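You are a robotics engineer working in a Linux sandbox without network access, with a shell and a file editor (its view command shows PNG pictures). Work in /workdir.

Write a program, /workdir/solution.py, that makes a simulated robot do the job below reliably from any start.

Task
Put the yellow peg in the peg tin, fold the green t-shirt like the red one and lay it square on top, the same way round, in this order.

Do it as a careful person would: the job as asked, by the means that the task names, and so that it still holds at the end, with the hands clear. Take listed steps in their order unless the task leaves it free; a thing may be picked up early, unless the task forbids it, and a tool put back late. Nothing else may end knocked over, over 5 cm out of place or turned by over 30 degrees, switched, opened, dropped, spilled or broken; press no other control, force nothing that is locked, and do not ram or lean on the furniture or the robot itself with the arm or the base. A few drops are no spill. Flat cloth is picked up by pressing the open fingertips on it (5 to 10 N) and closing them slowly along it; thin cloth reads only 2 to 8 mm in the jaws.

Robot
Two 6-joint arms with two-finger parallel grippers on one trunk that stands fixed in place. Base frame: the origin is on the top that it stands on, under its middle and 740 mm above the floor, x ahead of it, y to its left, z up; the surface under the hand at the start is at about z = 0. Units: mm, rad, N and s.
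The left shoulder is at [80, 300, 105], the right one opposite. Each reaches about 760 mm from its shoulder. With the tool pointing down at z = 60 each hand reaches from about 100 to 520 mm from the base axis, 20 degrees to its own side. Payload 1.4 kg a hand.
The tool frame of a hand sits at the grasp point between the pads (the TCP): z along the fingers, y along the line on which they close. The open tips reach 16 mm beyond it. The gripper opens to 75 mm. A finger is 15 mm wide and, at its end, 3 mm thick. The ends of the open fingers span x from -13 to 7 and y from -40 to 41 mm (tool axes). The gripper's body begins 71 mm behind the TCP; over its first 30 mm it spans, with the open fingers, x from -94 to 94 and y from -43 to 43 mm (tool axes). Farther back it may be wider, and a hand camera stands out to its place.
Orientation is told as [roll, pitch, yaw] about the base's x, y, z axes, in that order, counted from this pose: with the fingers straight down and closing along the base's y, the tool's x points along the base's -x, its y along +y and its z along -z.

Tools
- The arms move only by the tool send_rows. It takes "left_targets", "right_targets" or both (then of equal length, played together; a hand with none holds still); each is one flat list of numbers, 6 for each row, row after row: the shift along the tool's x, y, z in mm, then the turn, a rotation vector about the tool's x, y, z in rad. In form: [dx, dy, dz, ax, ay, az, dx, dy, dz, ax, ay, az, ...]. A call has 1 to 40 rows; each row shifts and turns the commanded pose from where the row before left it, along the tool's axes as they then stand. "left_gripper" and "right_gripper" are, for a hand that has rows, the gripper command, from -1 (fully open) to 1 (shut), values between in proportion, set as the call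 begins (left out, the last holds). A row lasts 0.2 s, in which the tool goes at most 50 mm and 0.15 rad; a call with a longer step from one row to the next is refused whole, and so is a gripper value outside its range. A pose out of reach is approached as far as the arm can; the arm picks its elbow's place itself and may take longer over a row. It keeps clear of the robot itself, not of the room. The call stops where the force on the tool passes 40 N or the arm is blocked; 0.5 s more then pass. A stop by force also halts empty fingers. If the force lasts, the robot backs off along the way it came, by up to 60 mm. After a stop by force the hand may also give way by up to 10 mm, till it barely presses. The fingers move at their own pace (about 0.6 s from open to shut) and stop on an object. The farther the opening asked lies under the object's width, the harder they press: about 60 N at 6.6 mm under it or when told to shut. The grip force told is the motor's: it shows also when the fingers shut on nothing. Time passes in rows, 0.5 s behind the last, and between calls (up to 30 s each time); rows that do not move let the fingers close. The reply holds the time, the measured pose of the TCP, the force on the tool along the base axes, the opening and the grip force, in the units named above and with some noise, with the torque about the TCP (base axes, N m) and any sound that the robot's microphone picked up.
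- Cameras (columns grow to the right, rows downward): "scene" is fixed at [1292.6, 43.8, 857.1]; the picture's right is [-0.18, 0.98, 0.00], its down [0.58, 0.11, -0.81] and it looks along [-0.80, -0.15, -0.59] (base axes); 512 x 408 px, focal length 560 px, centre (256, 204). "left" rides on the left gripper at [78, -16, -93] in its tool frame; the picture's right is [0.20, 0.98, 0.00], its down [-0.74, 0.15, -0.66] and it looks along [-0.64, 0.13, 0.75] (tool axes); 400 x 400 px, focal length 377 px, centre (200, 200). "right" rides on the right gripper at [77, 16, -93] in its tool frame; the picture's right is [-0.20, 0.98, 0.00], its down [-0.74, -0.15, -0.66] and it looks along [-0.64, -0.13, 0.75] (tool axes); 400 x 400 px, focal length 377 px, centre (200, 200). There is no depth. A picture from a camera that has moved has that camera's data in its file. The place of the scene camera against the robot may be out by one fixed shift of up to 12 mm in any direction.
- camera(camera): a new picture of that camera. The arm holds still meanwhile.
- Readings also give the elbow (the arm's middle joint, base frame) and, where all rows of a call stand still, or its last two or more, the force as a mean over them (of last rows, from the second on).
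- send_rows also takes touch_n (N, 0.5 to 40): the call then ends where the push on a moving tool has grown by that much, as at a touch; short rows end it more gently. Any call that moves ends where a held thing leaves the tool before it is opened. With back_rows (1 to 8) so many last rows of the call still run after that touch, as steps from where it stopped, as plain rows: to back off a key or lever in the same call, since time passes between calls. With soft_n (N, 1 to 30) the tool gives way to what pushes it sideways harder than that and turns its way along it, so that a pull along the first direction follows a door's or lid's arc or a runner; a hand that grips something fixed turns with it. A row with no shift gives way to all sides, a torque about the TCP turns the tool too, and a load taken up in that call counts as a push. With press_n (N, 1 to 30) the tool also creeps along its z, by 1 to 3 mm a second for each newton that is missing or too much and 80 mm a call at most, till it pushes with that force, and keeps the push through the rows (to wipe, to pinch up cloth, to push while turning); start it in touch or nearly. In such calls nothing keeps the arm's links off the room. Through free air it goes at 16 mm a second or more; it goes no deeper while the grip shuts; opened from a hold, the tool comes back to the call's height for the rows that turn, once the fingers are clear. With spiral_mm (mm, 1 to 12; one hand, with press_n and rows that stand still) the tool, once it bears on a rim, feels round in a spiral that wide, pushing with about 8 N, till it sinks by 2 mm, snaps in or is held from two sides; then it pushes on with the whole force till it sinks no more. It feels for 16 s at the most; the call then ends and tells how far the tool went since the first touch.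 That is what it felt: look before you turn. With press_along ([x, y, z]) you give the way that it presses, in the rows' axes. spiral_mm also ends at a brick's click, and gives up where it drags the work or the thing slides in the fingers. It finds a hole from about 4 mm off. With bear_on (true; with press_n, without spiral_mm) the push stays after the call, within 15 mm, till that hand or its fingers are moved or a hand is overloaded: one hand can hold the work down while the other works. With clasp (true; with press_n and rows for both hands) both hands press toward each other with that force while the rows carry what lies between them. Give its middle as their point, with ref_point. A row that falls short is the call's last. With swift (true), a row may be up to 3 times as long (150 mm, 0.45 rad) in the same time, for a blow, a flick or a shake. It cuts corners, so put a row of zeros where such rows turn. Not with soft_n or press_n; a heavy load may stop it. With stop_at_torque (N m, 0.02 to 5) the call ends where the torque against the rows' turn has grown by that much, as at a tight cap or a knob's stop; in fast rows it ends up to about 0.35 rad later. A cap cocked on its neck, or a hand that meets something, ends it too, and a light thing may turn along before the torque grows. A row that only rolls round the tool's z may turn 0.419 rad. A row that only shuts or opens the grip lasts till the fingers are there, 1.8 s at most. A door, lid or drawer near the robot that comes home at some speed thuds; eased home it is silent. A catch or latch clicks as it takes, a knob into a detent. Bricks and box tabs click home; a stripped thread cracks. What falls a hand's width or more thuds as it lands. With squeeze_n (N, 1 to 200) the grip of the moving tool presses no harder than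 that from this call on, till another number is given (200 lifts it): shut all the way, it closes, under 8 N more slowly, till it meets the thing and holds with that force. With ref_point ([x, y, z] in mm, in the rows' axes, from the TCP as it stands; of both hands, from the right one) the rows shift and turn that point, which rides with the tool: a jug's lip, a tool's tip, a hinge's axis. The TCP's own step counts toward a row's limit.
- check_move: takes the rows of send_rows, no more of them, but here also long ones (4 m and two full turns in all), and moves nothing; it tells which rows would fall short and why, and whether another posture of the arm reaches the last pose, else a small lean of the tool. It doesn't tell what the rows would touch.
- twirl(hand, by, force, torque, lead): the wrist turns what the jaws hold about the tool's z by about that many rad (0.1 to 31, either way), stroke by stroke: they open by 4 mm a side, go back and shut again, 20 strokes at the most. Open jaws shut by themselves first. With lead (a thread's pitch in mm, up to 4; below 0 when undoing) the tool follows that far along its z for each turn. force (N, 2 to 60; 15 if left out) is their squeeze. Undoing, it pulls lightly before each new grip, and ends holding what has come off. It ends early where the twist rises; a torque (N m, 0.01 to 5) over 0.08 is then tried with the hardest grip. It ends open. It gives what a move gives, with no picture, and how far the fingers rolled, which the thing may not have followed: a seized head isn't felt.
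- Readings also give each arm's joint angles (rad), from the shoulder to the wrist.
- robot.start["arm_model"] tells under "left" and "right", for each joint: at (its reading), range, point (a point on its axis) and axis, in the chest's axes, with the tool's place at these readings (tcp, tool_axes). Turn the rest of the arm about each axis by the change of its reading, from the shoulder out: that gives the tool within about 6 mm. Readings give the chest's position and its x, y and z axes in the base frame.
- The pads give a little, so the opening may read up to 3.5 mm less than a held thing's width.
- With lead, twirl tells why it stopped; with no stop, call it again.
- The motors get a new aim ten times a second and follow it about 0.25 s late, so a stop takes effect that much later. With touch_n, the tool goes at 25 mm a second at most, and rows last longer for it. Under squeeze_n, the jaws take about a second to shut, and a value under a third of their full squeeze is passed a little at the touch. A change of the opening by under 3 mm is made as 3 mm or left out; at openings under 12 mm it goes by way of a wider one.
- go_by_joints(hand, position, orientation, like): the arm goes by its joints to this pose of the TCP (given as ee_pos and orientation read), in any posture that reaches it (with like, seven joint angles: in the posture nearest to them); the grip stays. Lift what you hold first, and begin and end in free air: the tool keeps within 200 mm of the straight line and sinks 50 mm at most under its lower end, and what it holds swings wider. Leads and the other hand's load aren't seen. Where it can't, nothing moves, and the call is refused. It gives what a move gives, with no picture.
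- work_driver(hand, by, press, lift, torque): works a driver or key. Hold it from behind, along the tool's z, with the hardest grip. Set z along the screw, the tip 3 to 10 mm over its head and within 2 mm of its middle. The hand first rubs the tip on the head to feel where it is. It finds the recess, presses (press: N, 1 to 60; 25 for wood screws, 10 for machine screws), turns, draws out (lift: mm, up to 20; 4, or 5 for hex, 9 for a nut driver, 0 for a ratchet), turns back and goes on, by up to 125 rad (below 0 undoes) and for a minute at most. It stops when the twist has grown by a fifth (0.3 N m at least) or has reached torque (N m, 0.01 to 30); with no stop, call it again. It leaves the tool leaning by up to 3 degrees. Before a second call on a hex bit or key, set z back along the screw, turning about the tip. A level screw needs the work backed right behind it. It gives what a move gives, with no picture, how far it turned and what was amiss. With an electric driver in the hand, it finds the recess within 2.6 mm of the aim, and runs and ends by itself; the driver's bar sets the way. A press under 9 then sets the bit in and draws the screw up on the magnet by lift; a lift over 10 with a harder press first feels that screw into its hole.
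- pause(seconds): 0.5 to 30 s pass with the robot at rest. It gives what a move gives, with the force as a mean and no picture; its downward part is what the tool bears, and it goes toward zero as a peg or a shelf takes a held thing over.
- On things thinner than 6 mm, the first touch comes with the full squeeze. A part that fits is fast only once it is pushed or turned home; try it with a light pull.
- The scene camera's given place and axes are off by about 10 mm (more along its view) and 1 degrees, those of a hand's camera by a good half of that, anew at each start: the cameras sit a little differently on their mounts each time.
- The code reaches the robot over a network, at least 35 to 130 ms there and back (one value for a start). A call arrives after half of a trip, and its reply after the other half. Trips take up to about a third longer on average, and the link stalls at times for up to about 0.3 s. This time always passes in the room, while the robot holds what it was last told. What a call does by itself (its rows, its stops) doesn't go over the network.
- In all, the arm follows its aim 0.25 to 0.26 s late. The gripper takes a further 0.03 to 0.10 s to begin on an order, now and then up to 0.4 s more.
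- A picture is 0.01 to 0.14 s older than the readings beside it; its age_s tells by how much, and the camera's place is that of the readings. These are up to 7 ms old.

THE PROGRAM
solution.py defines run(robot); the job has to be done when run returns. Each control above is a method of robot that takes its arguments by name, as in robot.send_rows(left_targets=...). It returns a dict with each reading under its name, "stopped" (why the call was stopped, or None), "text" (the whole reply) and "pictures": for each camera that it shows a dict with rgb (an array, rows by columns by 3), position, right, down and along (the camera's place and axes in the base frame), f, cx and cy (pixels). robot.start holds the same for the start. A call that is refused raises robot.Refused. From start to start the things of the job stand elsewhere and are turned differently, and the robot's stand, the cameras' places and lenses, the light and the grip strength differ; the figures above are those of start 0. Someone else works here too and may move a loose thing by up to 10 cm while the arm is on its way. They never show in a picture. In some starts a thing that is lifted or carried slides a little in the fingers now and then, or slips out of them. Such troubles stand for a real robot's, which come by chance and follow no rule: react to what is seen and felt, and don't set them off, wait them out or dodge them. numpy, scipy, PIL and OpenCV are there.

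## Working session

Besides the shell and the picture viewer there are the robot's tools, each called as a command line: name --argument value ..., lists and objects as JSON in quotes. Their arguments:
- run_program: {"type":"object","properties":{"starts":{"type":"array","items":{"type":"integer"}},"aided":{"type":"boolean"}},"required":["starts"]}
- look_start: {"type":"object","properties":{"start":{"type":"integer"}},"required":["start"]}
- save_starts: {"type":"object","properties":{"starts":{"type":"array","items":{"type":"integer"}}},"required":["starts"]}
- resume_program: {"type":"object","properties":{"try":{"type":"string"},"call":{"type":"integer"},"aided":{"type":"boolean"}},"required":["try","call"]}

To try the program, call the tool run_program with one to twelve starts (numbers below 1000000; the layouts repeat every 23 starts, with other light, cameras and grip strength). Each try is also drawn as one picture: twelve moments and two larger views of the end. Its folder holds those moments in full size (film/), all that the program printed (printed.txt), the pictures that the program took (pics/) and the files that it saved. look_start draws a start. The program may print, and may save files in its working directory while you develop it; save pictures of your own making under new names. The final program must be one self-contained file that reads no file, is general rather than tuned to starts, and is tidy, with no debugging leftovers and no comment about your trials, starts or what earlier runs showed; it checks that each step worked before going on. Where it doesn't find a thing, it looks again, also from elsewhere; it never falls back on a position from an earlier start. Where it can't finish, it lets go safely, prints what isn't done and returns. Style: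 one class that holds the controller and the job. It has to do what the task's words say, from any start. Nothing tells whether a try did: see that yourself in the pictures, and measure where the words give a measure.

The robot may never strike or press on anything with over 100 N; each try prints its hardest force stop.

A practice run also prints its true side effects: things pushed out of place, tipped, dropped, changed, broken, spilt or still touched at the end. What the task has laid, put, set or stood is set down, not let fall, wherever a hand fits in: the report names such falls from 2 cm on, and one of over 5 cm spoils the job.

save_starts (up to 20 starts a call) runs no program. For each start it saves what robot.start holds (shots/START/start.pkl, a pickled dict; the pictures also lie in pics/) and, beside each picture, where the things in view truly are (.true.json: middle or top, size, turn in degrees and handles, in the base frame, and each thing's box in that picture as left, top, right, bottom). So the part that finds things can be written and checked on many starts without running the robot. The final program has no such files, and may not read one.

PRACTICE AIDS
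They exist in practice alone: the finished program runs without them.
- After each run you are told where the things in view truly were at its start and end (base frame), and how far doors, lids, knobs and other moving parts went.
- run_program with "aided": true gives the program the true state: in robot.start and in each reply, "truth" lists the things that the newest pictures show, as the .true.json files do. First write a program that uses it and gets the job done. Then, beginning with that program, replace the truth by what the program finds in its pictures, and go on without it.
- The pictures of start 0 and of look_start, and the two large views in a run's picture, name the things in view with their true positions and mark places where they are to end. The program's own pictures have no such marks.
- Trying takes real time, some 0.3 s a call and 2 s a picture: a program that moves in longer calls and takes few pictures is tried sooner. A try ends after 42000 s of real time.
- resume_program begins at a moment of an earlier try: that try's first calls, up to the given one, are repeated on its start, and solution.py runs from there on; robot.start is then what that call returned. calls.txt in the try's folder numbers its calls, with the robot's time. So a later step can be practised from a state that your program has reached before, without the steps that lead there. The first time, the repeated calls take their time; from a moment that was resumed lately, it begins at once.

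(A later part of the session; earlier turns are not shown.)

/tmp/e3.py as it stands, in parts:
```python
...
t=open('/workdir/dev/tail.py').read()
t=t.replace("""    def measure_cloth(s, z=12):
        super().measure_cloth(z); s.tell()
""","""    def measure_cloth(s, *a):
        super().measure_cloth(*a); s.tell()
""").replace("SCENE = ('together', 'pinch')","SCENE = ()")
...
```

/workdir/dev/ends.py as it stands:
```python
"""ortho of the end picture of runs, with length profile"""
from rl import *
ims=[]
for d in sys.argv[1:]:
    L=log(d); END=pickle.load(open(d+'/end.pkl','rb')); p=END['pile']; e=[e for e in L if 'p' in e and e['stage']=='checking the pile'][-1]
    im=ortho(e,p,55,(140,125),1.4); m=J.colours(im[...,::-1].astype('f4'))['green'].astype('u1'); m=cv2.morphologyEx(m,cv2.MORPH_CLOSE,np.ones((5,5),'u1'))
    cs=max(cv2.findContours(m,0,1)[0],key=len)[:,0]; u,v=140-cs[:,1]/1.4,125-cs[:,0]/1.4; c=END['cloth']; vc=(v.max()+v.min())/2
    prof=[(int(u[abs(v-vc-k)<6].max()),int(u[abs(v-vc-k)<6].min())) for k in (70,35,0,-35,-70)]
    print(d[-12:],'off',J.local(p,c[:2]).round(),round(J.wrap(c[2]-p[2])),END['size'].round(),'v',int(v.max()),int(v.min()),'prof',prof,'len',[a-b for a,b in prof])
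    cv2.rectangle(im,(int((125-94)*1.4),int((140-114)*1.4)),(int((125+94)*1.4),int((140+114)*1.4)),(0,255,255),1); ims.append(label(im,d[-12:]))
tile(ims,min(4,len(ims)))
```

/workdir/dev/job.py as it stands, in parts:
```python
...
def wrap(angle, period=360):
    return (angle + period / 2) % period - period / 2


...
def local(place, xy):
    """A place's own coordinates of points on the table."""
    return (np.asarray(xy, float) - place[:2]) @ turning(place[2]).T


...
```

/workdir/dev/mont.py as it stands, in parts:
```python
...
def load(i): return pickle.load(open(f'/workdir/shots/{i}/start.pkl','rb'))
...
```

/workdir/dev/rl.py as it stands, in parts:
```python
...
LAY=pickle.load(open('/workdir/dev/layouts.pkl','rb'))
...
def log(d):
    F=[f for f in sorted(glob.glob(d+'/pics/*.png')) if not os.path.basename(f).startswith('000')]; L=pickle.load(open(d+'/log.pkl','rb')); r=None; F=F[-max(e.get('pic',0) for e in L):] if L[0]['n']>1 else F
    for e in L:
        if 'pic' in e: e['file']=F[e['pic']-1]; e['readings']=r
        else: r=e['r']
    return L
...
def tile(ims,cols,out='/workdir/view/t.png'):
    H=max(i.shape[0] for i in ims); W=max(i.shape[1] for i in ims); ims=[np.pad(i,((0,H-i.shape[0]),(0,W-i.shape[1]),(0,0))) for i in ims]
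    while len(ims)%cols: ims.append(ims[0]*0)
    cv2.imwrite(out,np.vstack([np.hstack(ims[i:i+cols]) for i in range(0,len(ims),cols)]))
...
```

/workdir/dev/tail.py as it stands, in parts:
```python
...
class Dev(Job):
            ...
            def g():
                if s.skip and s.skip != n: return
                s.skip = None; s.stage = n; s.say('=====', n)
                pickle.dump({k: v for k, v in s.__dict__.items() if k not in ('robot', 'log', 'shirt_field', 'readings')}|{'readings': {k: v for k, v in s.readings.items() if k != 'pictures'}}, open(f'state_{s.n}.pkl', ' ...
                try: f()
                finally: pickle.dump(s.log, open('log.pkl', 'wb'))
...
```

View /workdir/view/t1.png

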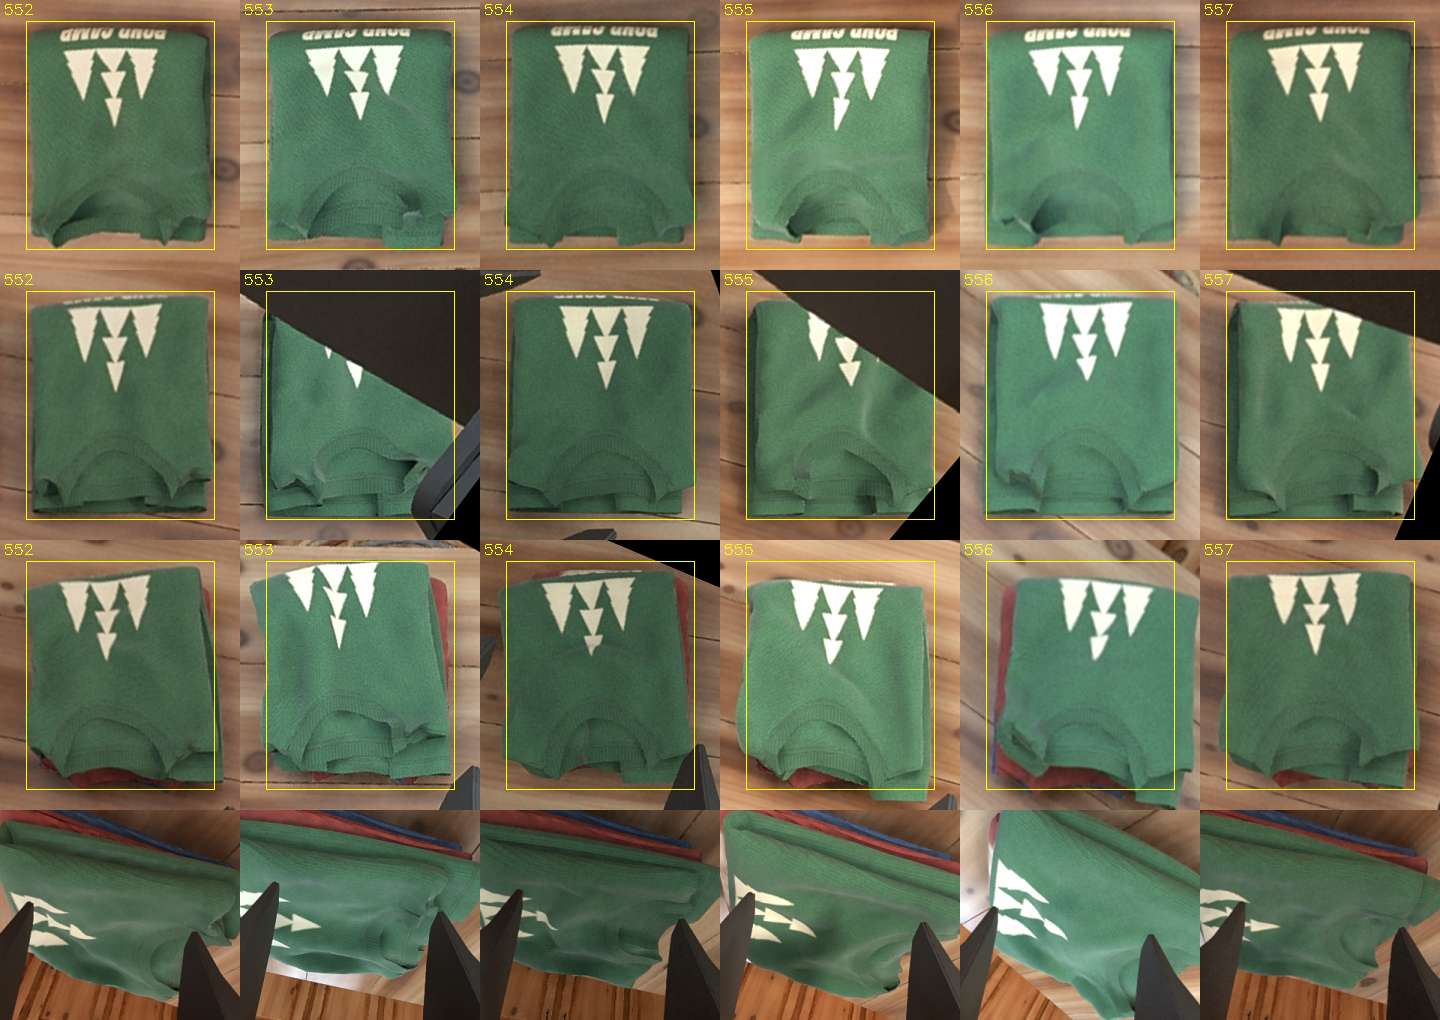

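View /workdir/view/t2.png

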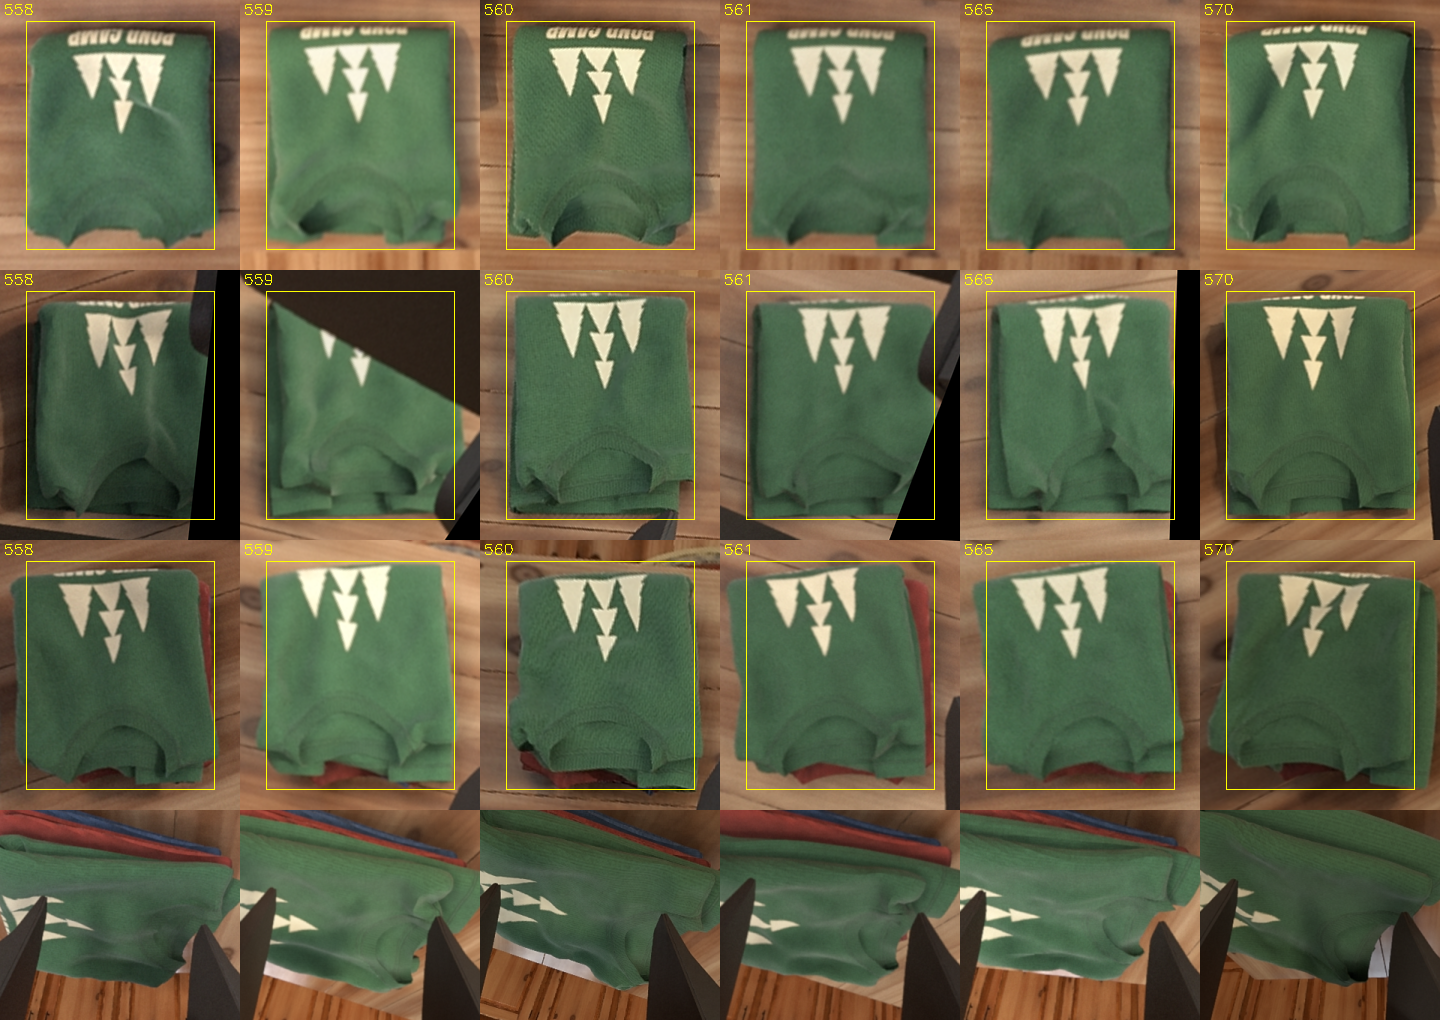

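```bash
cd /workdir/dev; python3 ends.py ../runs/042_*; python3 land.py ../runs/027_* ../runs/029_* ; cat rl.py; cat xl.sh; ls
```

```text
042_start552 off [ 4. -3.] 5 [195. 183.] v 94 -101 prof [(90, -94), (86, -95), (87, -93), (105, -102), (106, -105)] len [184, 181, 180, 207, 211]
042_start553 off [6. 7.] 6 [207. 180.] v 109 -90 prof [(100, -94), (107, -95), (107, -97), (114, -102), (112, -100)] len [194, 202, 204, 216, 212]
042_start554 off [2. 7.] 5 [197. 180.] v 100 -90 prof [(93, -96), (98, -103), (101, -92), (102, -107), (102, -106)] len [189, 201, 193, 209, 208]
042_start555 off [-5.  5.] -1 [193. 188.] v 102 -89 prof [(91, -90), (78, -94), (69, -100), (60, -122), (87, -124)] len [181, 172, 169, 182, 211]
042_start556 off [ -1. -21.] -5 [189. 187.] v 83 -117 prof [(95, -97), (95, -90), (87, -97), (52, -125), (86, -132)] len [192, 185, 184, 177, 218]
042_start557 off [3. 1.] -4 [210. 190.] v 100 -97 prof [(97, -94), (60, -93), (80, -102), (96, -106), (101, -111)] len [191, 153, 182, 202, 212]
042_start558 off [ 1. 10.] 4 [204. 187.] v 107 -96 prof [(98, -96), (99, -101), (102, -93), (102, -107), (103, -105)] len [194, 200, 195, 209, 208]
042_start559 off [6. 4.] 4 [202. 187.] v 102 -94 prof [(100, -97), (95, -97), (98, -90), (109, -105), (109, -105)] len [197, 192, 188, 214, 214]
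042_start560 off [ 2. -8.] 1 [195. 179.] v 90 -100 prof [(95, -85), (60, -93), (72, -94), (97, -113), (98, -114)] len [180, 153, 166, 210, 212]
042_start561 off [ 6. 14.] 5 [197. 183.] v 111 -82 prof [(96, -93), (63, -97), (95, -86), (107, -92), (108, -100)] len [189, 160, 181, 199, 208]
042_start565 off [6. 2.] 7 [202. 188.] v 105 -101 prof [(96, -95), (91, -102), (94, -87), (111, -93), (111, -95)] len [191, 193, 181, 204, 206]
042_start570 off [  2. -12.] -4 [197. 206.] v 110 -114 prof [(99, -89), (69, -87), (100, -89), (96, -100), (95, -110)] len [188, 156, 189, 196, 205]
t 483 off [-1. -0.] ang  4 w 176>180 l 214>207 | touch [ -1. -11.] z8 shut [  1. -13.] gap 4.7 4.7 end [ 1.  3. 58.] lean 21 tilt -9 a0 -1 lead 90 trail -90
t 484 off [9. 5.] ang 10 w 177>181 l 208>195 | touch [ -3. -12.] z10 shut [ -2. -15.] gap 5.0 5.0 end [ 0.  2. 67.] lean 11 tilt -9 a0 -0 lead 96 trail -86
t 488 off [2. 6.] ang  1 w 183>187 l 212>209 | touch [ -3. -11.] z11 shut [ -3. -15.] gap 5.6 5.6 end [ 0.  2. 63.] lean 15 tilt -9 a0 -0 lead 100 trail -88
t 491 off [ 1. -5.] ang  2 w 175>179 l 217>204 | touch [ -4. -14.] z15 shut [  2. -15.] gap 4.8 4.8 end [ 2. -2. 67.] lean 36 tilt -8 a0 -0 lead 85 trail -94
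t 493 off [-6. -5.] ang -4 w 176>187 l 207>198 | touch [ -2. -12.] z13 shut [  1. -15.] gap 4.5 4.4 end [ 4.  2. 62.] lean 30 tilt -8 a0 -1 lead 89 trail -99
t 494 off [-1. -3.] ang  0 w 180>187 l 215>198 | touch [ -4. -10.] z7 shut [ -3. -16.] gap 5.2 5.0 end [ 2.  1. 60.] lean 9 tilt -9 a0 1 lead 90 trail -97
t 498 off [0. 0.] ang  0 w 191>191 l 203>203 | touch [-5. -9.] z9 shut [ -3. -13.] gap 3.0 3.0 end [-2. -2. 64.] lean 7 tilt -9 a0 1 lead 96 trail -96
t 500 off [ 9. 10.] ang  6 w 178>180 l 204>200 | touch [ -2. -11.] z10 shut [ -3. -16.] gap 6.5 6.1 end [ 2.  2. 68.] lean 8 tilt -8 a0 -1 lead 100 trail -81
t 501 off [-3. -6.] ang -3 w 180>202 l 208>205 | touch [-4. -9.] z13 shut [ -1. -11.] gap 5.0 4.8 end [-1. -1. 67.] lean 29 tilt 1 a0 -1 lead 95 trail -107
t 502 off [ 2. -6.] ang  0 w 186>195 l 212>201 | touch [ -0. -12.] z12 shut [  2. -14.] gap 7.5 4.6 end [ 4. -1. 65.] lean 21 tilt -9 a0 -1 lead 91 trail -104
t 504 off [-4. -4.] ang  1 w 186>191 l 207>200 | touch [ -4. -10.] z9 shut [ -2. -14.] gap 4.8 4.4 end [-0.  2. 66.] lean 15 tilt -9 a0 -2 lead 92 trail -100
t 507 off [4. 1.] ang  3 w 174>181 l 225>206 | touch [ -4. -12.] z9 shut [ -1. -16.] gap 5.6 5.6 end [ 1. -0. 65.] lean 13 tilt -9 a0 -1 lead 92 trail -90
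t 508 off [ 0. -4.] ang  1 w 183>180 l 225>195 | touch [-1. -9.] z8 shut [  0. -14.] gap 4.6 4.6 end [ 2.  1. 62.] lean 5 tilt -9 a0 -1 lead 86 trail -94
t 509 off [-3.  3.] ang  6 w 173>190 l 227>209 | touch [ -4. -12.] z9 shut [ -1. -13.] gap 5.3 5.2 end [ 0.  0. 59.] lean 15 tilt -9 a0 -1 lead 98 trail -92
t 510 off [ 2. -3.] ang  0 w 176>181 l 220>214 | touch [ -3. -12.] z13 shut [  5. -17.] gap 5.4 5.4 end [ 4.  1. 59.] lean 30 tilt -8 a0 -0 lead 88 trail -94
t 512 off [14. -4.] ang  3 w 182>196 l 219>191 | touch [ -3. -10.] z7 shut [ -3. -17.] gap 4.3 4.2 end [-0. -1. 66.] lean 9 tilt -9 a0 1 lead 94 trail -102
t 513 off [ 7. -0.] ang  2 w 179>187 l 225>201 | touch [ -2. -12.] z11 shut [ -0. -18.] gap 5.3 5.3 end [ 3.  1. 66.] lean 15 tilt -9 a0 -1 lead 93 trail -94
t 515 off [8. 9.] ang  7 w 176>180 l 221>203 | touch [ -3. -12.] z8 shut [ -2. -17.] gap 7.4 6.7 end [ 2.  3. 66.] lean 9 tilt -8 a0 1 lead 99 trail -82
t 516 off [ 3. -0.] ang  3 w 178>184 l 223>215 | touch [ -2. -14.] z14 shut [  6. -15.] gap 5.3 5.3 end [ 4.  1. 62.] lean 30 tilt -8 a0 -1 lead 92 trail -92
t 518 off [-2. -7.] ang -3 w 183>192 l 219>208 | touch [ -5. -11.] z8 shut [ -3. -19.] gap 5.4 5.1 end [-0. -1. 63.] lean 8 tilt -9 a0 2 lead 89 trail -103
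t 521 off [-3.  6.] ang -3 w 181>180 l 220>210 | touch [ -5. -11.] z11 shut [ -3. -13.] gap 5.4 5.3 end [-1.  4. 65.] lean 7 tilt -9 a0 0 lead 96 trail -85
t 523 off [ 5. -6.] ang  2 w 181>188 l 222>199 | touch [-4. -9.] z8 shut [ -2. -14.] gap 6.2 6.0 end [-1.  1. 67.] lean 8 tilt -9 a0 2 lead 88 trail -101
t 528 off [5. 7.] ang -0 w 174>179 l 224>215 | touch [ -4. -12.] z9 shut [  0. -19.] gap 5.5 5.5 end [ 4.  0. 59.] lean 20 tilt -9 a0 0 lead 97 trail -82
"""helpers for run folders made with tail.py"""
import sys,pickle,glob,os,json,numpy as np,cv2
sys.path.insert(0,'/workdir/dev')
import job as J
from types import SimpleNamespace as NS
LAY=pickle.load(open('/workdir/dev/layouts.pkl','rb'))
def pic(f):
    j=json.load(open(f[:-4]+'.json')); j={k:np.array(v) if isinstance(v,list) else v for k,v in j.items()}; j['rgb']=cv2.imread(f)[...,::-1].copy(); return j
def log(d):
    F=[f for f in sorted(glob.glob(d+'/pics/*.png')) if not os.path.basename(f).startswith('000')]; L=pickle.load(open(d+'/log.pkl','rb')); r=None; F=F[-max(e.get('pic',0) for e in L):] if L[0]['n']>1 else F
    for e in L:
        if 'pic' in e: e['file']=F[e['pic']-1]; e['readings']=r
        else: r=e['r']
    return L
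def job(d,k=-1):
    j=J.Job(NS(start=pickle.load(open('/workdir/shots/3/start.pkl','rb')))); f=sorted(glob.glob(d+'/state_*.pkl'),key=lambda f:int(f.split('_')[-1][:-4]))[k]
    st=pickle.load(open(f,'rb')); j.__dict__.update({k:v for k,v in st.items() if k in('arms','cloth','size','tin','pile')}); return j
def shot(j,e):
    j.readings=e['readings']; j.robot.camera=lambda camera:dict(pictures={camera:pic(e['file'])}); return j.look(e['k']['camera'])
def ortho(e,place,z,half=(170,150),s=1):
    u,v=np.meshgrid(np.arange(half[0],-half[0],-1/s),np.arange(half[1],-half[1],-1/s),indexing='ij'); P=(np.dstack([J.spot(place,np.dstack([u,v])),u*0+z])-e['p'])@e['R']
    return cv2.remap(cv2.imread(e['file']),(P[...,:2]/P[...,2:]*e['f']+199.5).astype('f4'),None,cv2.INTER_CUBIC)
def tile(ims,cols,out='/workdir/view/t.png'):
    H=max(i.shape[0] for i in ims); W=max(i.shape[1] for i in ims); ims=[np.pad(i,((0,H-i.shape[0]),(0,W-i.shape[1]),(0,0))) for i in ims]
    while len(ims)%cols: ims.append(ims[0]*0)
    cv2.imwrite(out,np.vstack([np.hstack(ims[i:i+cols]) for i in range(0,len(ims),cols)]))
def label(im,t): im=np.ascontiguousarray(im); cv2.putText(im,t,(3,14),0,.5,(0,255,255),1); return im
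#!/bin/bash
# xl.sh 'python settings'
cd /workdir; { echo "BATCH='029'; GRIP_U=-5; WATCH=0; TILT=10; LEAN=0"; echo "WAY=lambda gu,gv,e:[(gu,gv+10,35,0),(0,-115,130,0),(0,-60,148,0),(0,-15,170,0),(0,10,165,0),(0,35,140,0),(0,e-5,100,0),(0,e,58,0)]"; echo "$1"; cat dev/exp_land_base.py; } > dev/exp_land.py; dev/mk.sh dev/exp_land.py
__pycache__
base.py
cal.pkl
cal.py
cal2.pkl
cal2.py
cal3.pkl
cal3.py
cal4.py
cal5.py
cal6.py
cal7.py
calv.py
coll.pkl
coll.py
cross.py
draw.py
dry.py
ends.py
exp_drag.py
exp_fold.py
exp_land.py
exp_land_base.py
exp_slide.py
fake.py
fin.py
fk.sh
job.py
job_023.py
job_024.py
job_025.py
job_027.py
job_029.py
job_041.py
job_042.py
kin.py
land.py
lay.py
layouts.pkl
lin.pkl
m2.py
mk.sh
mont.py
only_calib.py
outline.py
ov.py
ov2.py
p.py
pile.py
prep.pkl
prep.py
rect.py
rl.py
sh.py
show.sh
slides.py
slv.py
solution_025.py
stages.py
stiff.py
strip.py
tail.py
tile.py
tin2.py
tin3.py
tinset.py
tru.py
v.py
views.py
vis.py
xl.sh
```

```bash
cd /workdir/dev; ls -la --time-style=+%d_%H:%M *.py | awk '{print $6,$5,$7}' | sort | tail -60 | column -c 200; ls ../runs | cut -d_ -f1 | uniq -c | tr '\n' ' '; echo; cat exp_land_base.py; head -c 1800 exp_drag.py; ls /workdir
```

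```text
      1 003       4 004       4 005      12 006      10 007       1 008       1 009      12 010       1 011       1 012       1 013       2 014       1 015       1 016       1 017       1 018       1 019       1 020       1 021      12 022      12 023      12 024      12 025       6 026      12 027       1 028      12 029       1 030       1 031       1 032       1 033       1 034       1 035       1 036       1 037       1 038       1 039       1 040      12 041      12 042 
START = re.search(r'start(\d+)', os.getcwd()).group(1)
RESUME = sorted(__import__('glob').glob('/workdir/runs/%s_start%s/state_*.pkl' % (BATCH, START)), key=lambda f: int(f.split('_')[-1][:-4]))[-2]
def draw(self, attempt):
    hand, opening = "left", 56
    across = np.r_[self.pile[:2], wrap(self.pile[2], 180)]
    packet = np.r_[spot(self.cloth, (GRIP_U, 0)), wrap(self.cloth[2], 180)]
    grip = spot(packet, (0, self.size[1] / 2 - 12))
    grip_u, grip_v = local(across, grip)
    end = self.size[1] / 2 - 36
    way = WAY(grip_u, grip_v, end)
    eu, ev, ez, el = way[-1]
    away = [(eu, ev + on, ez + up, el) for on, up in ((3, 0), (10, 0), (25, 2), (35, 14), (35, 54))]
    def tilted(tip, heading, lean, most, least=-40):
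        for tilt in range(most, least, -1):
            joints, margin = self.solve(hand, tip, attitude(heading, lean, tilt))
            if margin > 0.06:
                return joints
    def over_pile(u, v, z, more, lean, least=-40):
        return tilted(np.r_[spot(across, (u, v)), z], across[2], lean + more, 15 if v < -100 else TILT, least)
    def at_grip(_, z):
        return tilted(np.r_[grip, z + 7], packet[2], lean, 15 + 2 * attempt)
    lean = next((lean for least in (-5, -15, -25, -35) for lean in range(LEAN, 45, 2)
                 if all(over_pile(*point, lean, least) is not None for point in way + away)), None)
    self.say('lean', lean)
    if WATCH:
        arm = self.arms['right']; target = np.r_[spot(across, (-70, 20)), 80]; eye = np.array([215, 85, 135.])
        def cost(j):
            tcp, tool = self.true_pose('right', j); lens = tcp + tool @ arm.lens; ray = (target - lens) / np.linalg.norm(target - lens)
            return np.sum((lens - eye) ** 2) / 10 + 30000 * np.sum((ray - tool @ arm.lens_axes @ (0, -.2, 1) / np.hypot(.2, 1)) ** 2) + max(0, 110 - tcp[2]) ** 2
        watch = min((minimize(cost, [-1.2, .5, 1.3, b, 1.57, r], bounds=arm.limits + (.08, -.08)) for r in (-2, 0, 2) for b in (0, 1)), key=lambda r: r.fun).x
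    self.travel(hand, at_grip(hand, 75), opening)
    self.pinch([hand], at_grip, opening, -10 - 3 * attempt)
    if WATCH:
        self.move({hand: [over_pile(*point, lean) for point in way[:WATCH]]}, step=33)
        self.travel('right', watch); self.look('right'); self.robot.camera(camera='scene')
        for point in way[WATCH:]:
            self.move({hand: [over_pile(*point, lean)]}, step=33); self.look('right'); self.robot.camera(camera='scene')
    else:
        self.move({hand: [over_pile(*point, lean) for point in way]}, step=33)
    self.move({hand: [over_pile(*point, lean) for point in away]}, 30)
    self.rise(hand, 140)
    if WATCH: self.look('right')
    return True
Job.draw_onto_pile = draw
Job.withdraw = lambda s: None
def check(s):
    try: Job.check_pile(s)
    finally: pickle.dump(dict(cloth=s.cloth, size=s.size, pile=s.pile), open('end.pkl', 'wb'))
Dev.check_pile = check
import sys; sys.path.insert(0,'/workdir/dev')
from base import *
def rot(a): a=np.radians(a); return np.array([[np.cos(a),-np.sin(a)],[np.sin(a),np.cos(a)]])
class J(Base):
    def packet(s):
        g=s.thing('green t-shirt'); C=np.array(g['corners'])[:,:2]; c=C.mean(0); n=c-g['neck'][:2]
        E=[(C[i]+C[(i+1)%4]-C[(i+2)%4]-C[(i+3)%4])/2 for i in range(4)]; i=np.argmax([e@n/np.linalg.norm(e) for e in E])
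        s.c=c; s.a=np.degrees(np.arctan2(E[i][1],E[i][0])); s.L,s.B=np.linalg.norm(E[i]),np.linalg.norm(E[(i+1)%4])
        print('packet',c.round(),round(s.a,1),round(s.L),round(s.B),'top',g['top_z'],'| to pile',(rot(-s.pa)@(c-s.pc)).round(),round(s.a-s.pa,1))
    def place(s,c1,a1,z=-2,top=0,n=2):
        h='left'; s.packet(); p=s.c; y=-(a1-s.a)/2+np.degrees(np.arctan2(p[1]-300,p[0]-60))*0.5
        P=lambda p,y,z:s.aim(h,np.r_[p,z+top],y,0)
        s.goto(h,P(p,y,70),75); s.sync(h)
        s.play({h:s.dense(h,[P(p,y,30),P(p,y,z)],15)},tag='press')
        for i in range(n):
            p=p+c1-s.c; y=y+a1-s.a
            s.play({h:s.dense(h,[P(p,y,z)],25,.1)+[P(p,y,z)]},tag='slide'); s.shot('right'); s.packet()
            if np.linalg.norm(c1-s.c)<8 and abs(a1-s.a)<4: break
        s.play({h:s.dense(h,[P(p,y,30),P(p,y,80)],30)},tag='up')
    def edge(s,tip,a,phi,tilt,h='left'):
        for t in range(int(tilt),-40,-1):
            R=Rot.from_euler('ZXY',[a,-t,-phi],degrees=True).as_matrix()@R0; P=(np.array(tip)-R@TIP,R)
            if s.kin[h].solve(*P)[1]>0.06: return P
        print('no reach',tip); return P
    def drag(s,path,phi,op=56,tilt=15,inset=12):
        h='left'; s.packet(); A=rot(s.pa)
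        a=s.c+rot(s.a)@[0,s.B/2-inset]; a0=A.T@(a-s.pc); up=op/2*np.sin(np.radians(tilt))
        P=lambda z:s.edge(np.r_[a,z+up],s.a,phi,tilt)
        s.goto(h,P(75)dev
pics
runs
shots
solution.py
start0
viewbash: column: command not found
```

```bash
cd /workdir/dev; tail -c +1800 exp_drag.py; echo ------; head -c 1500 draw.py; echo -----; head -c 1200 lay.py; python3 - <<'EOF'
import pickle,numpy as np
L=pickle.load(open('/workdir/dev/layouts.pkl','rb'))
for n in range(23):
    r=L[n]['folded red t-shirt']; g=L[n]['green t-shirt']; t=L[n]['peg tin']
    print(n,r['centre'],round(r['yaw']-90),'hem x',np.array(g['own_corners'])[:2,0], 'tin',t['centre'][:2])
print(L[0]['folded red t-shirt']); print(L[0].keys())
EOF
```

```text
),op); s.sync(h)
        s.play({h:s.dense(h,[P(30),P(-10)],15)},tag='press')
        s.play({h:[P(-10-.2*i) for i in range(1,5)]},{h:0},'close'); s.shot('left')
        if s.r['left_finger_gap']<1: raise SystemExit
        Q=lambda y,z,t=15:s.edge(np.r_[s.pc+A@[np.interp(y,[a0[1],-60],[a0[0],0]),y],z],s.pa,phi,t)
        s.play({h:s.dense(h,[Q(a0[1]+10,35)]+[Q(*w) for w in path[:3]],40)},tag='drag'); s.shot('right','scene'); print(s.thing('folded red t-shirt')['centre'])
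        s.play({h:s.dense(h,[Q(*w) for w in path[3:]],30)},tag='drag'); s.shot('right','scene'); print(s.thing('folded red t-shirt')['centre'])
        y,z,t=path[-1]
        s.play({h:s.dense(h,[Q(y+d,z+e,t) for d,e in((3,0),(10,0),(25,2),(35,14),(35,54))])},{h:30},'release')
    def go(s):
        r=pickle.load(open('/workdir/dev/layouts.pkl','rb'))[3]['folded red t-shirt']; s.pc=np.array(r['centre'][:2]); s.pa=r['yaw']-90
        s.play({'right':s.jpath('right',s.view_q('right',[380,330,0],60,-1))},tag='view'); s.shot('right'); k=s.variant
        s.place(s.pc+rot(s.pa)@[8,-225],s.pa+2,n=1)
        if k==0: s.drag([(-115,135,15),(-60,155,10),(-10,185,10),(25,175,10),(55,145,10),(80,100,10),(90,58,10)],22)
        if k==1: s.drag([(-125,135,15),(-125,200,0),(-85,232,0),(-70,215,0),(-20,180,5),(30,140,10),(70,95,10),(90,58,10)],30)
        s.look()
    def look(s):
        s.play({'left':s.jpath('left',s.view_q('left',np.r_[s.pc,50],30,-1))},{'left':75},tag='view'); s.shot('left','scene'); s.packet(); s.gshow()
        print([(s.thing(n)['centre'],s.thing(n)['yaw']) for n in('folded red t-shirt','folded blue t-shirt')])
def run(robot):
    try: J(robot,('015_start187',52)).go()
    except SystemExit: print('abort')
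------
from rl import *
np.set_printoptions(precision=0,suppress=True,linewidth=170)
for d in sys.argv[1:]:
    if not os.path.exists(d+'/end.pkl'): continue
    n=int(d[-3:]); L=log(d); j=job(d); END=pickle.load(open(d+'/end.pkl','rb')); st=[s for s in (pickle.load(open(f,'rb')) for f in glob.glob(d+'/state_*.pkl')) if s['stage'][:3]=='lay'][0]
    A=np.r_[st['pile'][:2],J.wrap(st['pile'][2],180)]; pk=np.r_[st['cloth'][:2],J.wrap(st['cloth'][2],180)]; T=LAY[n%23]['folded red t-shirt']; o=[]
    E=[e for e in L if e['stage'][:3]=='lay' and e['name']=='send_rows']; k=[i for i,e in enumerate(E) if e['k'].get('left_gripper')==1][0]
    for e,fr in((E[k-1],pk),(E[k],pk),(E[k+1],A)):
        j.readings=e['r']; t=j.tip('left'); R=j.true_pose('left',j.joints('left'))[1]; a=J.turning(A[2])@R[:2,2]; o+=[np.r_[J.local(fr,t[:2]),t[2]]]
    print(n,'w',round(st['size'][1]),'touch',o[0],'shut',o[1],'gap',j.gap('left'),'end',o[2],'lean/tilt',np.degrees(np.arcsin(a))*(1,-1),'yaw',round(J.wrap(J.bearing(R[:2,1])-90-A[2],180)),'| off',J.local(A,END['cloth'][:2]),round(J.wrap(END['cloth'][2]-A[2],180)),'w',round(END['size'][1]),'pile err',-J.local(A,T['centre'][:2]),round(J.wrap(A[2]-T['yaw']+90,180)))
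-----
import json,pickle,numpy as np
for i in range(0,26):
    T={}
    for c in ('scene','left','right'):
        for t in json.load(open(f'shots/{i}/pics/000_{c}.true.json'))['things']:
            T[(t['name'],str(t.get('centre')))]=t
    s=pickle.load(open(f'shots/{i}/start.pkl','rb'))
    print('==',i,'cam',s['pictures']['scene']['position'],'L',s['left_ee_pos'],'R',s['right_ee_pos'])
    o=[]
    for (n,_),t in T.items():
        if n=='green t-shirt': print('  G',[[int(v) for v in c[:2]] for c in t['own_corners']],t['neck'][:2])
        elif n in('yellow peg','peg tin') or 'folded' in n: print('  ',n,t['centre'],t['size'],t['yaw'])
        elif n not in ('dolly peg','camp tin'): o.append(n+str([int(v) for v in t.get('centre',t.get('top'))]))
    print('    ',*o)
0 [502.0, 479.0, 31.0] 8 hem x [650. 650.] tin [386.0, -327.0]
1 [439.0, 394.0, 31.0] -1 hem x [566. 552.] tin [369.0, -279.0]
2 [320.0, 418.0, 31.0] 6 hem x [569. 568.] tin [428.0, -303.0]
3 [444.0, 461.0, 31.0] 14 hem x [532. 523.] tin [492.0, -324.0]
4 [460.0, 587.0, 31.0] 34 hem x [599. 577.] tin [326.0, -231.0]
5 [375.0, 580.0, 31.0] 13 hem x [599. 596.] tin [286.0, -239.0]
6 [366.0, 442.0, 31.0] -20 hem x [690. 695.] tin [359.0, -364.0]
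7 [422.0, 504.0, 31.0] 12 hem x [585. 574.] tin [326.0, -161.0]
8 [495.0, 546.0, 31.0] 2 hem x [612. 623.] tin [391.0, -140.0]
9 [226.0, 561.0, 31.0] 17 hem x [568. 552.] tin [307.0, -227.0]
10 [480.0, 574.0, 31.0] 14 hem x [579. 593.] tin [302.0, -185.0]
11 [362.0, 424.0, 31.0] -9 hem x [566. 586.] tin [385.0, -307.0]
12 [362.0, 487.0, 31.0] -19 hem x [566. 586.] tin [351.0, -311.0]
13 [388.0, 554.0, 31.0] -11 hem x [559. 566.] tin [308.0, -237.0]
14 [431.0, 445.0, 31.0] 25 hem x [677. 653.] tin [478.0, -224.0]
15 [231.0, 582.0, 31.0] 11 hem x [567. 547.] tin [347.0, -225.0]
16 [453.0, 532.0, 31.0] 28 hem x [578. 577.] tin [317.0, -258.0]
17 [321.0, 568.0, 31.0] 6 hem x [591. 582.] tin [469.0, -116.0]
18 [449.0, 556.0, 31.0] -30 hem x [573. 598.] tin [312.0, -202.0]
19 [486.0, 396.0, 31.0] 4 hem x [538. 565.] tin [352.0, -314.0]
20 [381.0, 565.0, 31.0] 1 hem x [563. 549.] tin [404.0, -212.0]
21 [323.0, 544.0, 31.0] -1 hem x [573. 547.] tin [395.0, -203.0]
22 [467.0, 524.0, 31.0] 8 hem x [582. 555.] tin [262.0, -186.0]
{'name': 'folded red t-shirt', 'centre': [502.0, 479.0, 31.0], 'size': [189.0, 229.0, 21.0], 'yaw': 98.0, 'tilt': 0, 'foot_top_z': [21.0, 42.0], 'box': [318, 140, 400, 299]}
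dict_keys(['yellow peg', 'camp tin', 'green t-shirt', 'peg tin', 'dolly peg', 'folded red t-shirt', 'folded blue t-shirt', 'lamp battery', 'battery charger', 'kitchen scale', 'kitchen scale tare button'])
```

View /workdir/runs/042_start554/film.png

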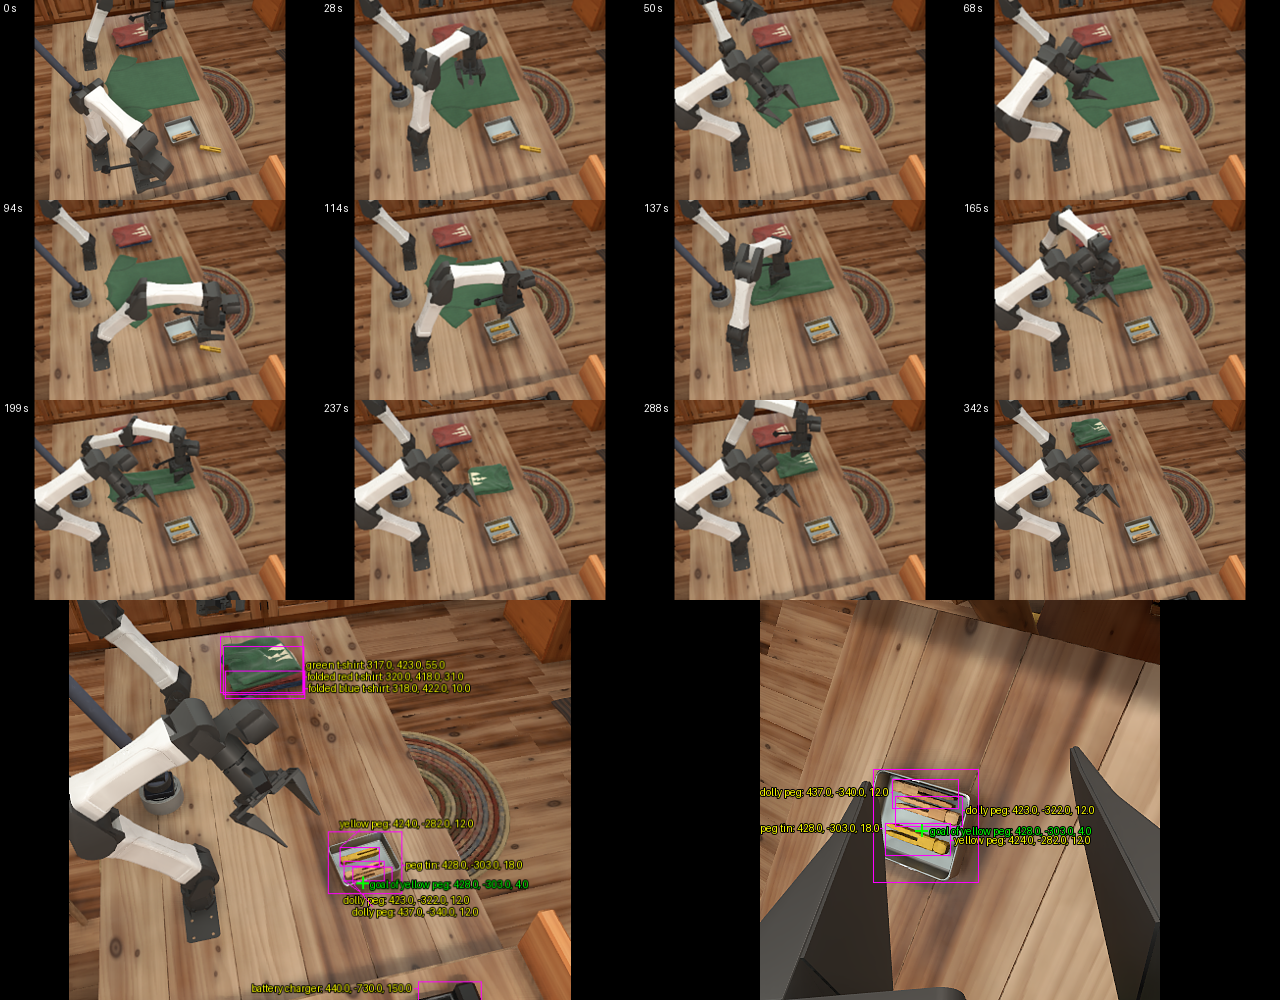

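```bash
cd /workdir/dev; python3 - <<'EOF'
from rl import *
print(LAY[0]['green t-shirt'])
for d in sorted(glob.glob('../runs/0[2-4]*')):
    if not os.path.exists(d+'/log.pkl') or not os.path.exists(d+'/end.pkl'): continue
    L=pickle.load(open(d+'/log.pkl','rb')); END=pickle.load(open(d+'/end.pkl','rb'))
    T=[(e['stage'],t) for e in L for t in (e['r'].get('truth') or []) if t['name']=='green t-shirt']
    if not T: continue
    r=LAY[int(d[-3:])%23]['folded red t-shirt']; P=np.r_[r['centre'][:2],r['yaw']-90]
    def sz(t):
        C=np.array(t['corners'])[:,:2]; E=[(C[i]+C[(i+1)%4]-C[(i+2)%4]-C[(i+3)%4])/2 for i in range(2)]; return sorted(int(np.linalg.norm(e)) for e in E)
    b=[t for s,t in T if s.startswith('lining')]
    t=T[-1][1]; print(d[-12:],'before',sz(b[-1]) if b else None,'true',sz(t),J.local(P,np.array(t['corners'])[:,:2]).round().astype(int).tolist(),t['top_z'],'mine',END['size'].round(),round(J.wrap(END['cloth'][2]-END['pile'][2])))
print(t)
EOF
```

```text
{'name': 'green t-shirt', 'centre': [419.0, 60.0, 2.0], 'corners': [[304.0, 312.0, 3.0], [304.0, -192.0, 3.0], [650.0, -106.0, 2.0], [650.0, 227.0, 2.0]], 'top_z': 8.0, 'own_corners': [[650.0, 227.0, 2.0], [650.0, -106.0, 2.0], [304.0, -192.0, 3.0], [304.0, 312.0, 3.0]], 'lies_open': 1.0, 'neck': [216.0, 60.0, 2.0], 'box': [0, 0, 206, 324]}
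027_start483 before [175, 201] true [176, 183] [[-81, 84], [-101, -94], [103, -72], [80, 103]] 92.0 mine [207. 181.] 4
027_start484 before [175, 204] true [175, 195] [[-97, 74], [-90, -101], [116, -64], [80, 109]] 85.0 mine [196. 181.] 10
027_start488 before [177, 205] true [180, 194] [[-89, 96], [-103, -90], [111, -76], [87, 99]] 84.0 mine [209. 188.] 1
027_start491 before [166, 205] true [167, 199] [[-102, 77], [-107, -95], [103, -76], [84, 87]] 84.0 mine [205. 180.] 2
027_start493 before [170, 197] true [169, 188] [[-91, 84], [-106, -91], [95, -82], [84, 81]] 84.0 mine [198. 188.] -4
027_start494 before [177, 209] true [175, 195] [[-117, -91], [95, -87], [85, 89], [-94, 82]] 84.0 mine [199. 187.] 0
027_start498 before [189, 195] true [142, 259] [[-104, 37], [1, -272], [96, -102], [2, 69]] 79.0 mine [204. 191.] 0
027_start500 before [175, 200] true [174, 191] [[-84, 100], [-90, -83], [114, -63], [94, 103]] 86.0 mine [200. 181.] 6
027_start501 before [178, 203] true [182, 194] [[-116, -93], [94, -88], [84, 88], [-96, 95]] 83.0 mine [206. 203.] -3
027_start502 before [175, 198] true [184, 191] [[-89, 89], [-101, -105], [101, -90], [93, 84]] 86.0 mine [202. 195.] 0
027_start504 before [180, 200] true [174, 197] [[-110, 75], [-107, -98], [96, -85], [80, 89]] 80.0 mine [200. 191.] 1
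028_start484 before None true [176, 195] [[-98, 75], [-90, -101], [115, -65], [81, 109]] 84.0 mine [196. 181.] 10
{'name': 'green t-shirt', 'centre': [443.0, 400.0, 55.0], 'corners': [[342.0, 471.0, 63.0], [347.0, 295.0, 54.0], [553.0, 327.0, 55.0], [522.0, 502.0, 57.0]], 'top_z': 84.0, 'own_corners': [[341.0, 348.0, 50.0], [361.0, 435.0, 44.0], [423.0, 344.0, 56.0], [400.0, 434.0, 62.0]], 'lies_open': 0.25, 'neck': [347.0, 395.0, 49.0]}
```

```bash
cd /workdir/dev; python3 - <<'EOF'
from rl import *
for d in sorted(glob.glob('../runs/027*')):
    L=pickle.load(open(d+'/log.pkl','rb'))
    T=[(e['stage'],t) for e in L for t in (e['r'].get('truth') or []) if t['name']=='green t-shirt']
    o={}
    for s,t in T: o[s]=(t['top_z'],t['centre'][2],t['lies_open'])
    print(d[-3:],[v for k,v in o.items()][2:])
EOF
python3 - <<'EOF'
import sys; sys.path.insert(0,'/workdir/dev')
from rl import *
ims=[]
for n in (553,554,559,561):
    d=f'/workdir/runs/042_start{n}'; L=log(d); E=[e for e in L if e['stage']=='side' and 'file' in e]; ims.append(cv2.imread(E[0]['file']))
tile(ims,4)
EOF
```

```text
483 [(23.0, 8.0, 0.51), (45.0, 13.0, 0.26), (43.0, 13.0, 0.26), (42.0, 12.0, 0.26), (92.0, 56.0, 0.24), (92.0, 56.0, 0.24), (92.0, 56.0, 0.24)]
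484 [(24.0, 7.0, 0.52), (46.0, 12.0, 0.25), (37.0, 12.0, 0.26), (37.0, 12.0, 0.26), (85.0, 55.0, 0.25), (85.0, 55.0, 0.25), (85.0, 55.0, 0.25)]
488 [(24.0, 7.0, 0.52), (37.0, 12.0, 0.27), (37.0, 12.0, 0.27), (37.0, 12.0, 0.27), (84.0, 55.0, 0.26), (84.0, 55.0, 0.26), (84.0, 55.0, 0.26)]
489 [(29.0, 8.0, 0.5), (25.0, 7.0, 0.5)]
491 [(45.0, 8.0, 0.48), (40.0, 13.0, 0.25), (40.0, 13.0, 0.25), (39.0, 13.0, 0.26), (84.0, 56.0, 0.25), (84.0, 56.0, 0.25), (84.0, 56.0, 0.25)]
493 [(27.0, 7.0, 0.51), (50.0, 13.0, 0.25), (44.0, 13.0, 0.25), (44.0, 13.0, 0.25), (84.0, 55.0, 0.24), (84.0, 55.0, 0.24), (84.0, 55.0, 0.24)]
494 [(28.0, 7.0, 0.5), (36.0, 12.0, 0.26), (34.0, 12.0, 0.27), (34.0, 11.0, 0.27), (84.0, 54.0, 0.25), (84.0, 54.0, 0.25), (84.0, 54.0, 0.25)]
498 [(31.0, 7.0, 0.52), (45.0, 13.0, 0.26), (42.0, 12.0, 0.27), (40.0, 12.0, 0.27), (79.0, 40.0, 0.33), (79.0, 40.0, 0.33), (79.0, 40.0, 0.33)]
500 [(28.0, 7.0, 0.5), (45.0, 12.0, 0.25), (41.0, 12.0, 0.25), (41.0, 12.0, 0.26), (86.0, 54.0, 0.25), (86.0, 54.0, 0.25), (86.0, 54.0, 0.25)]
501 [(26.0, 7.0, 0.51), (38.0, 12.0, 0.27), (38.0, 12.0, 0.27), (37.0, 12.0, 0.27), (83.0, 54.0, 0.27), (83.0, 54.0, 0.27), (83.0, 54.0, 0.27)]
502 [(50.0, 8.0, 0.53), (39.0, 15.0, 0.26), (39.0, 14.0, 0.26), (39.0, 13.0, 0.26), (86.0, 56.0, 0.25), (86.0, 56.0, 0.25), (86.0, 56.0, 0.25)]
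504 [(24.0, 7.0, 0.52), (45.0, 12.0, 0.26), (38.0, 12.0, 0.26), (38.0, 12.0, 0.26), (80.0, 54.0, 0.26), (80.0, 54.0, 0.26), (80.0, 54.0, 0.26)]
```

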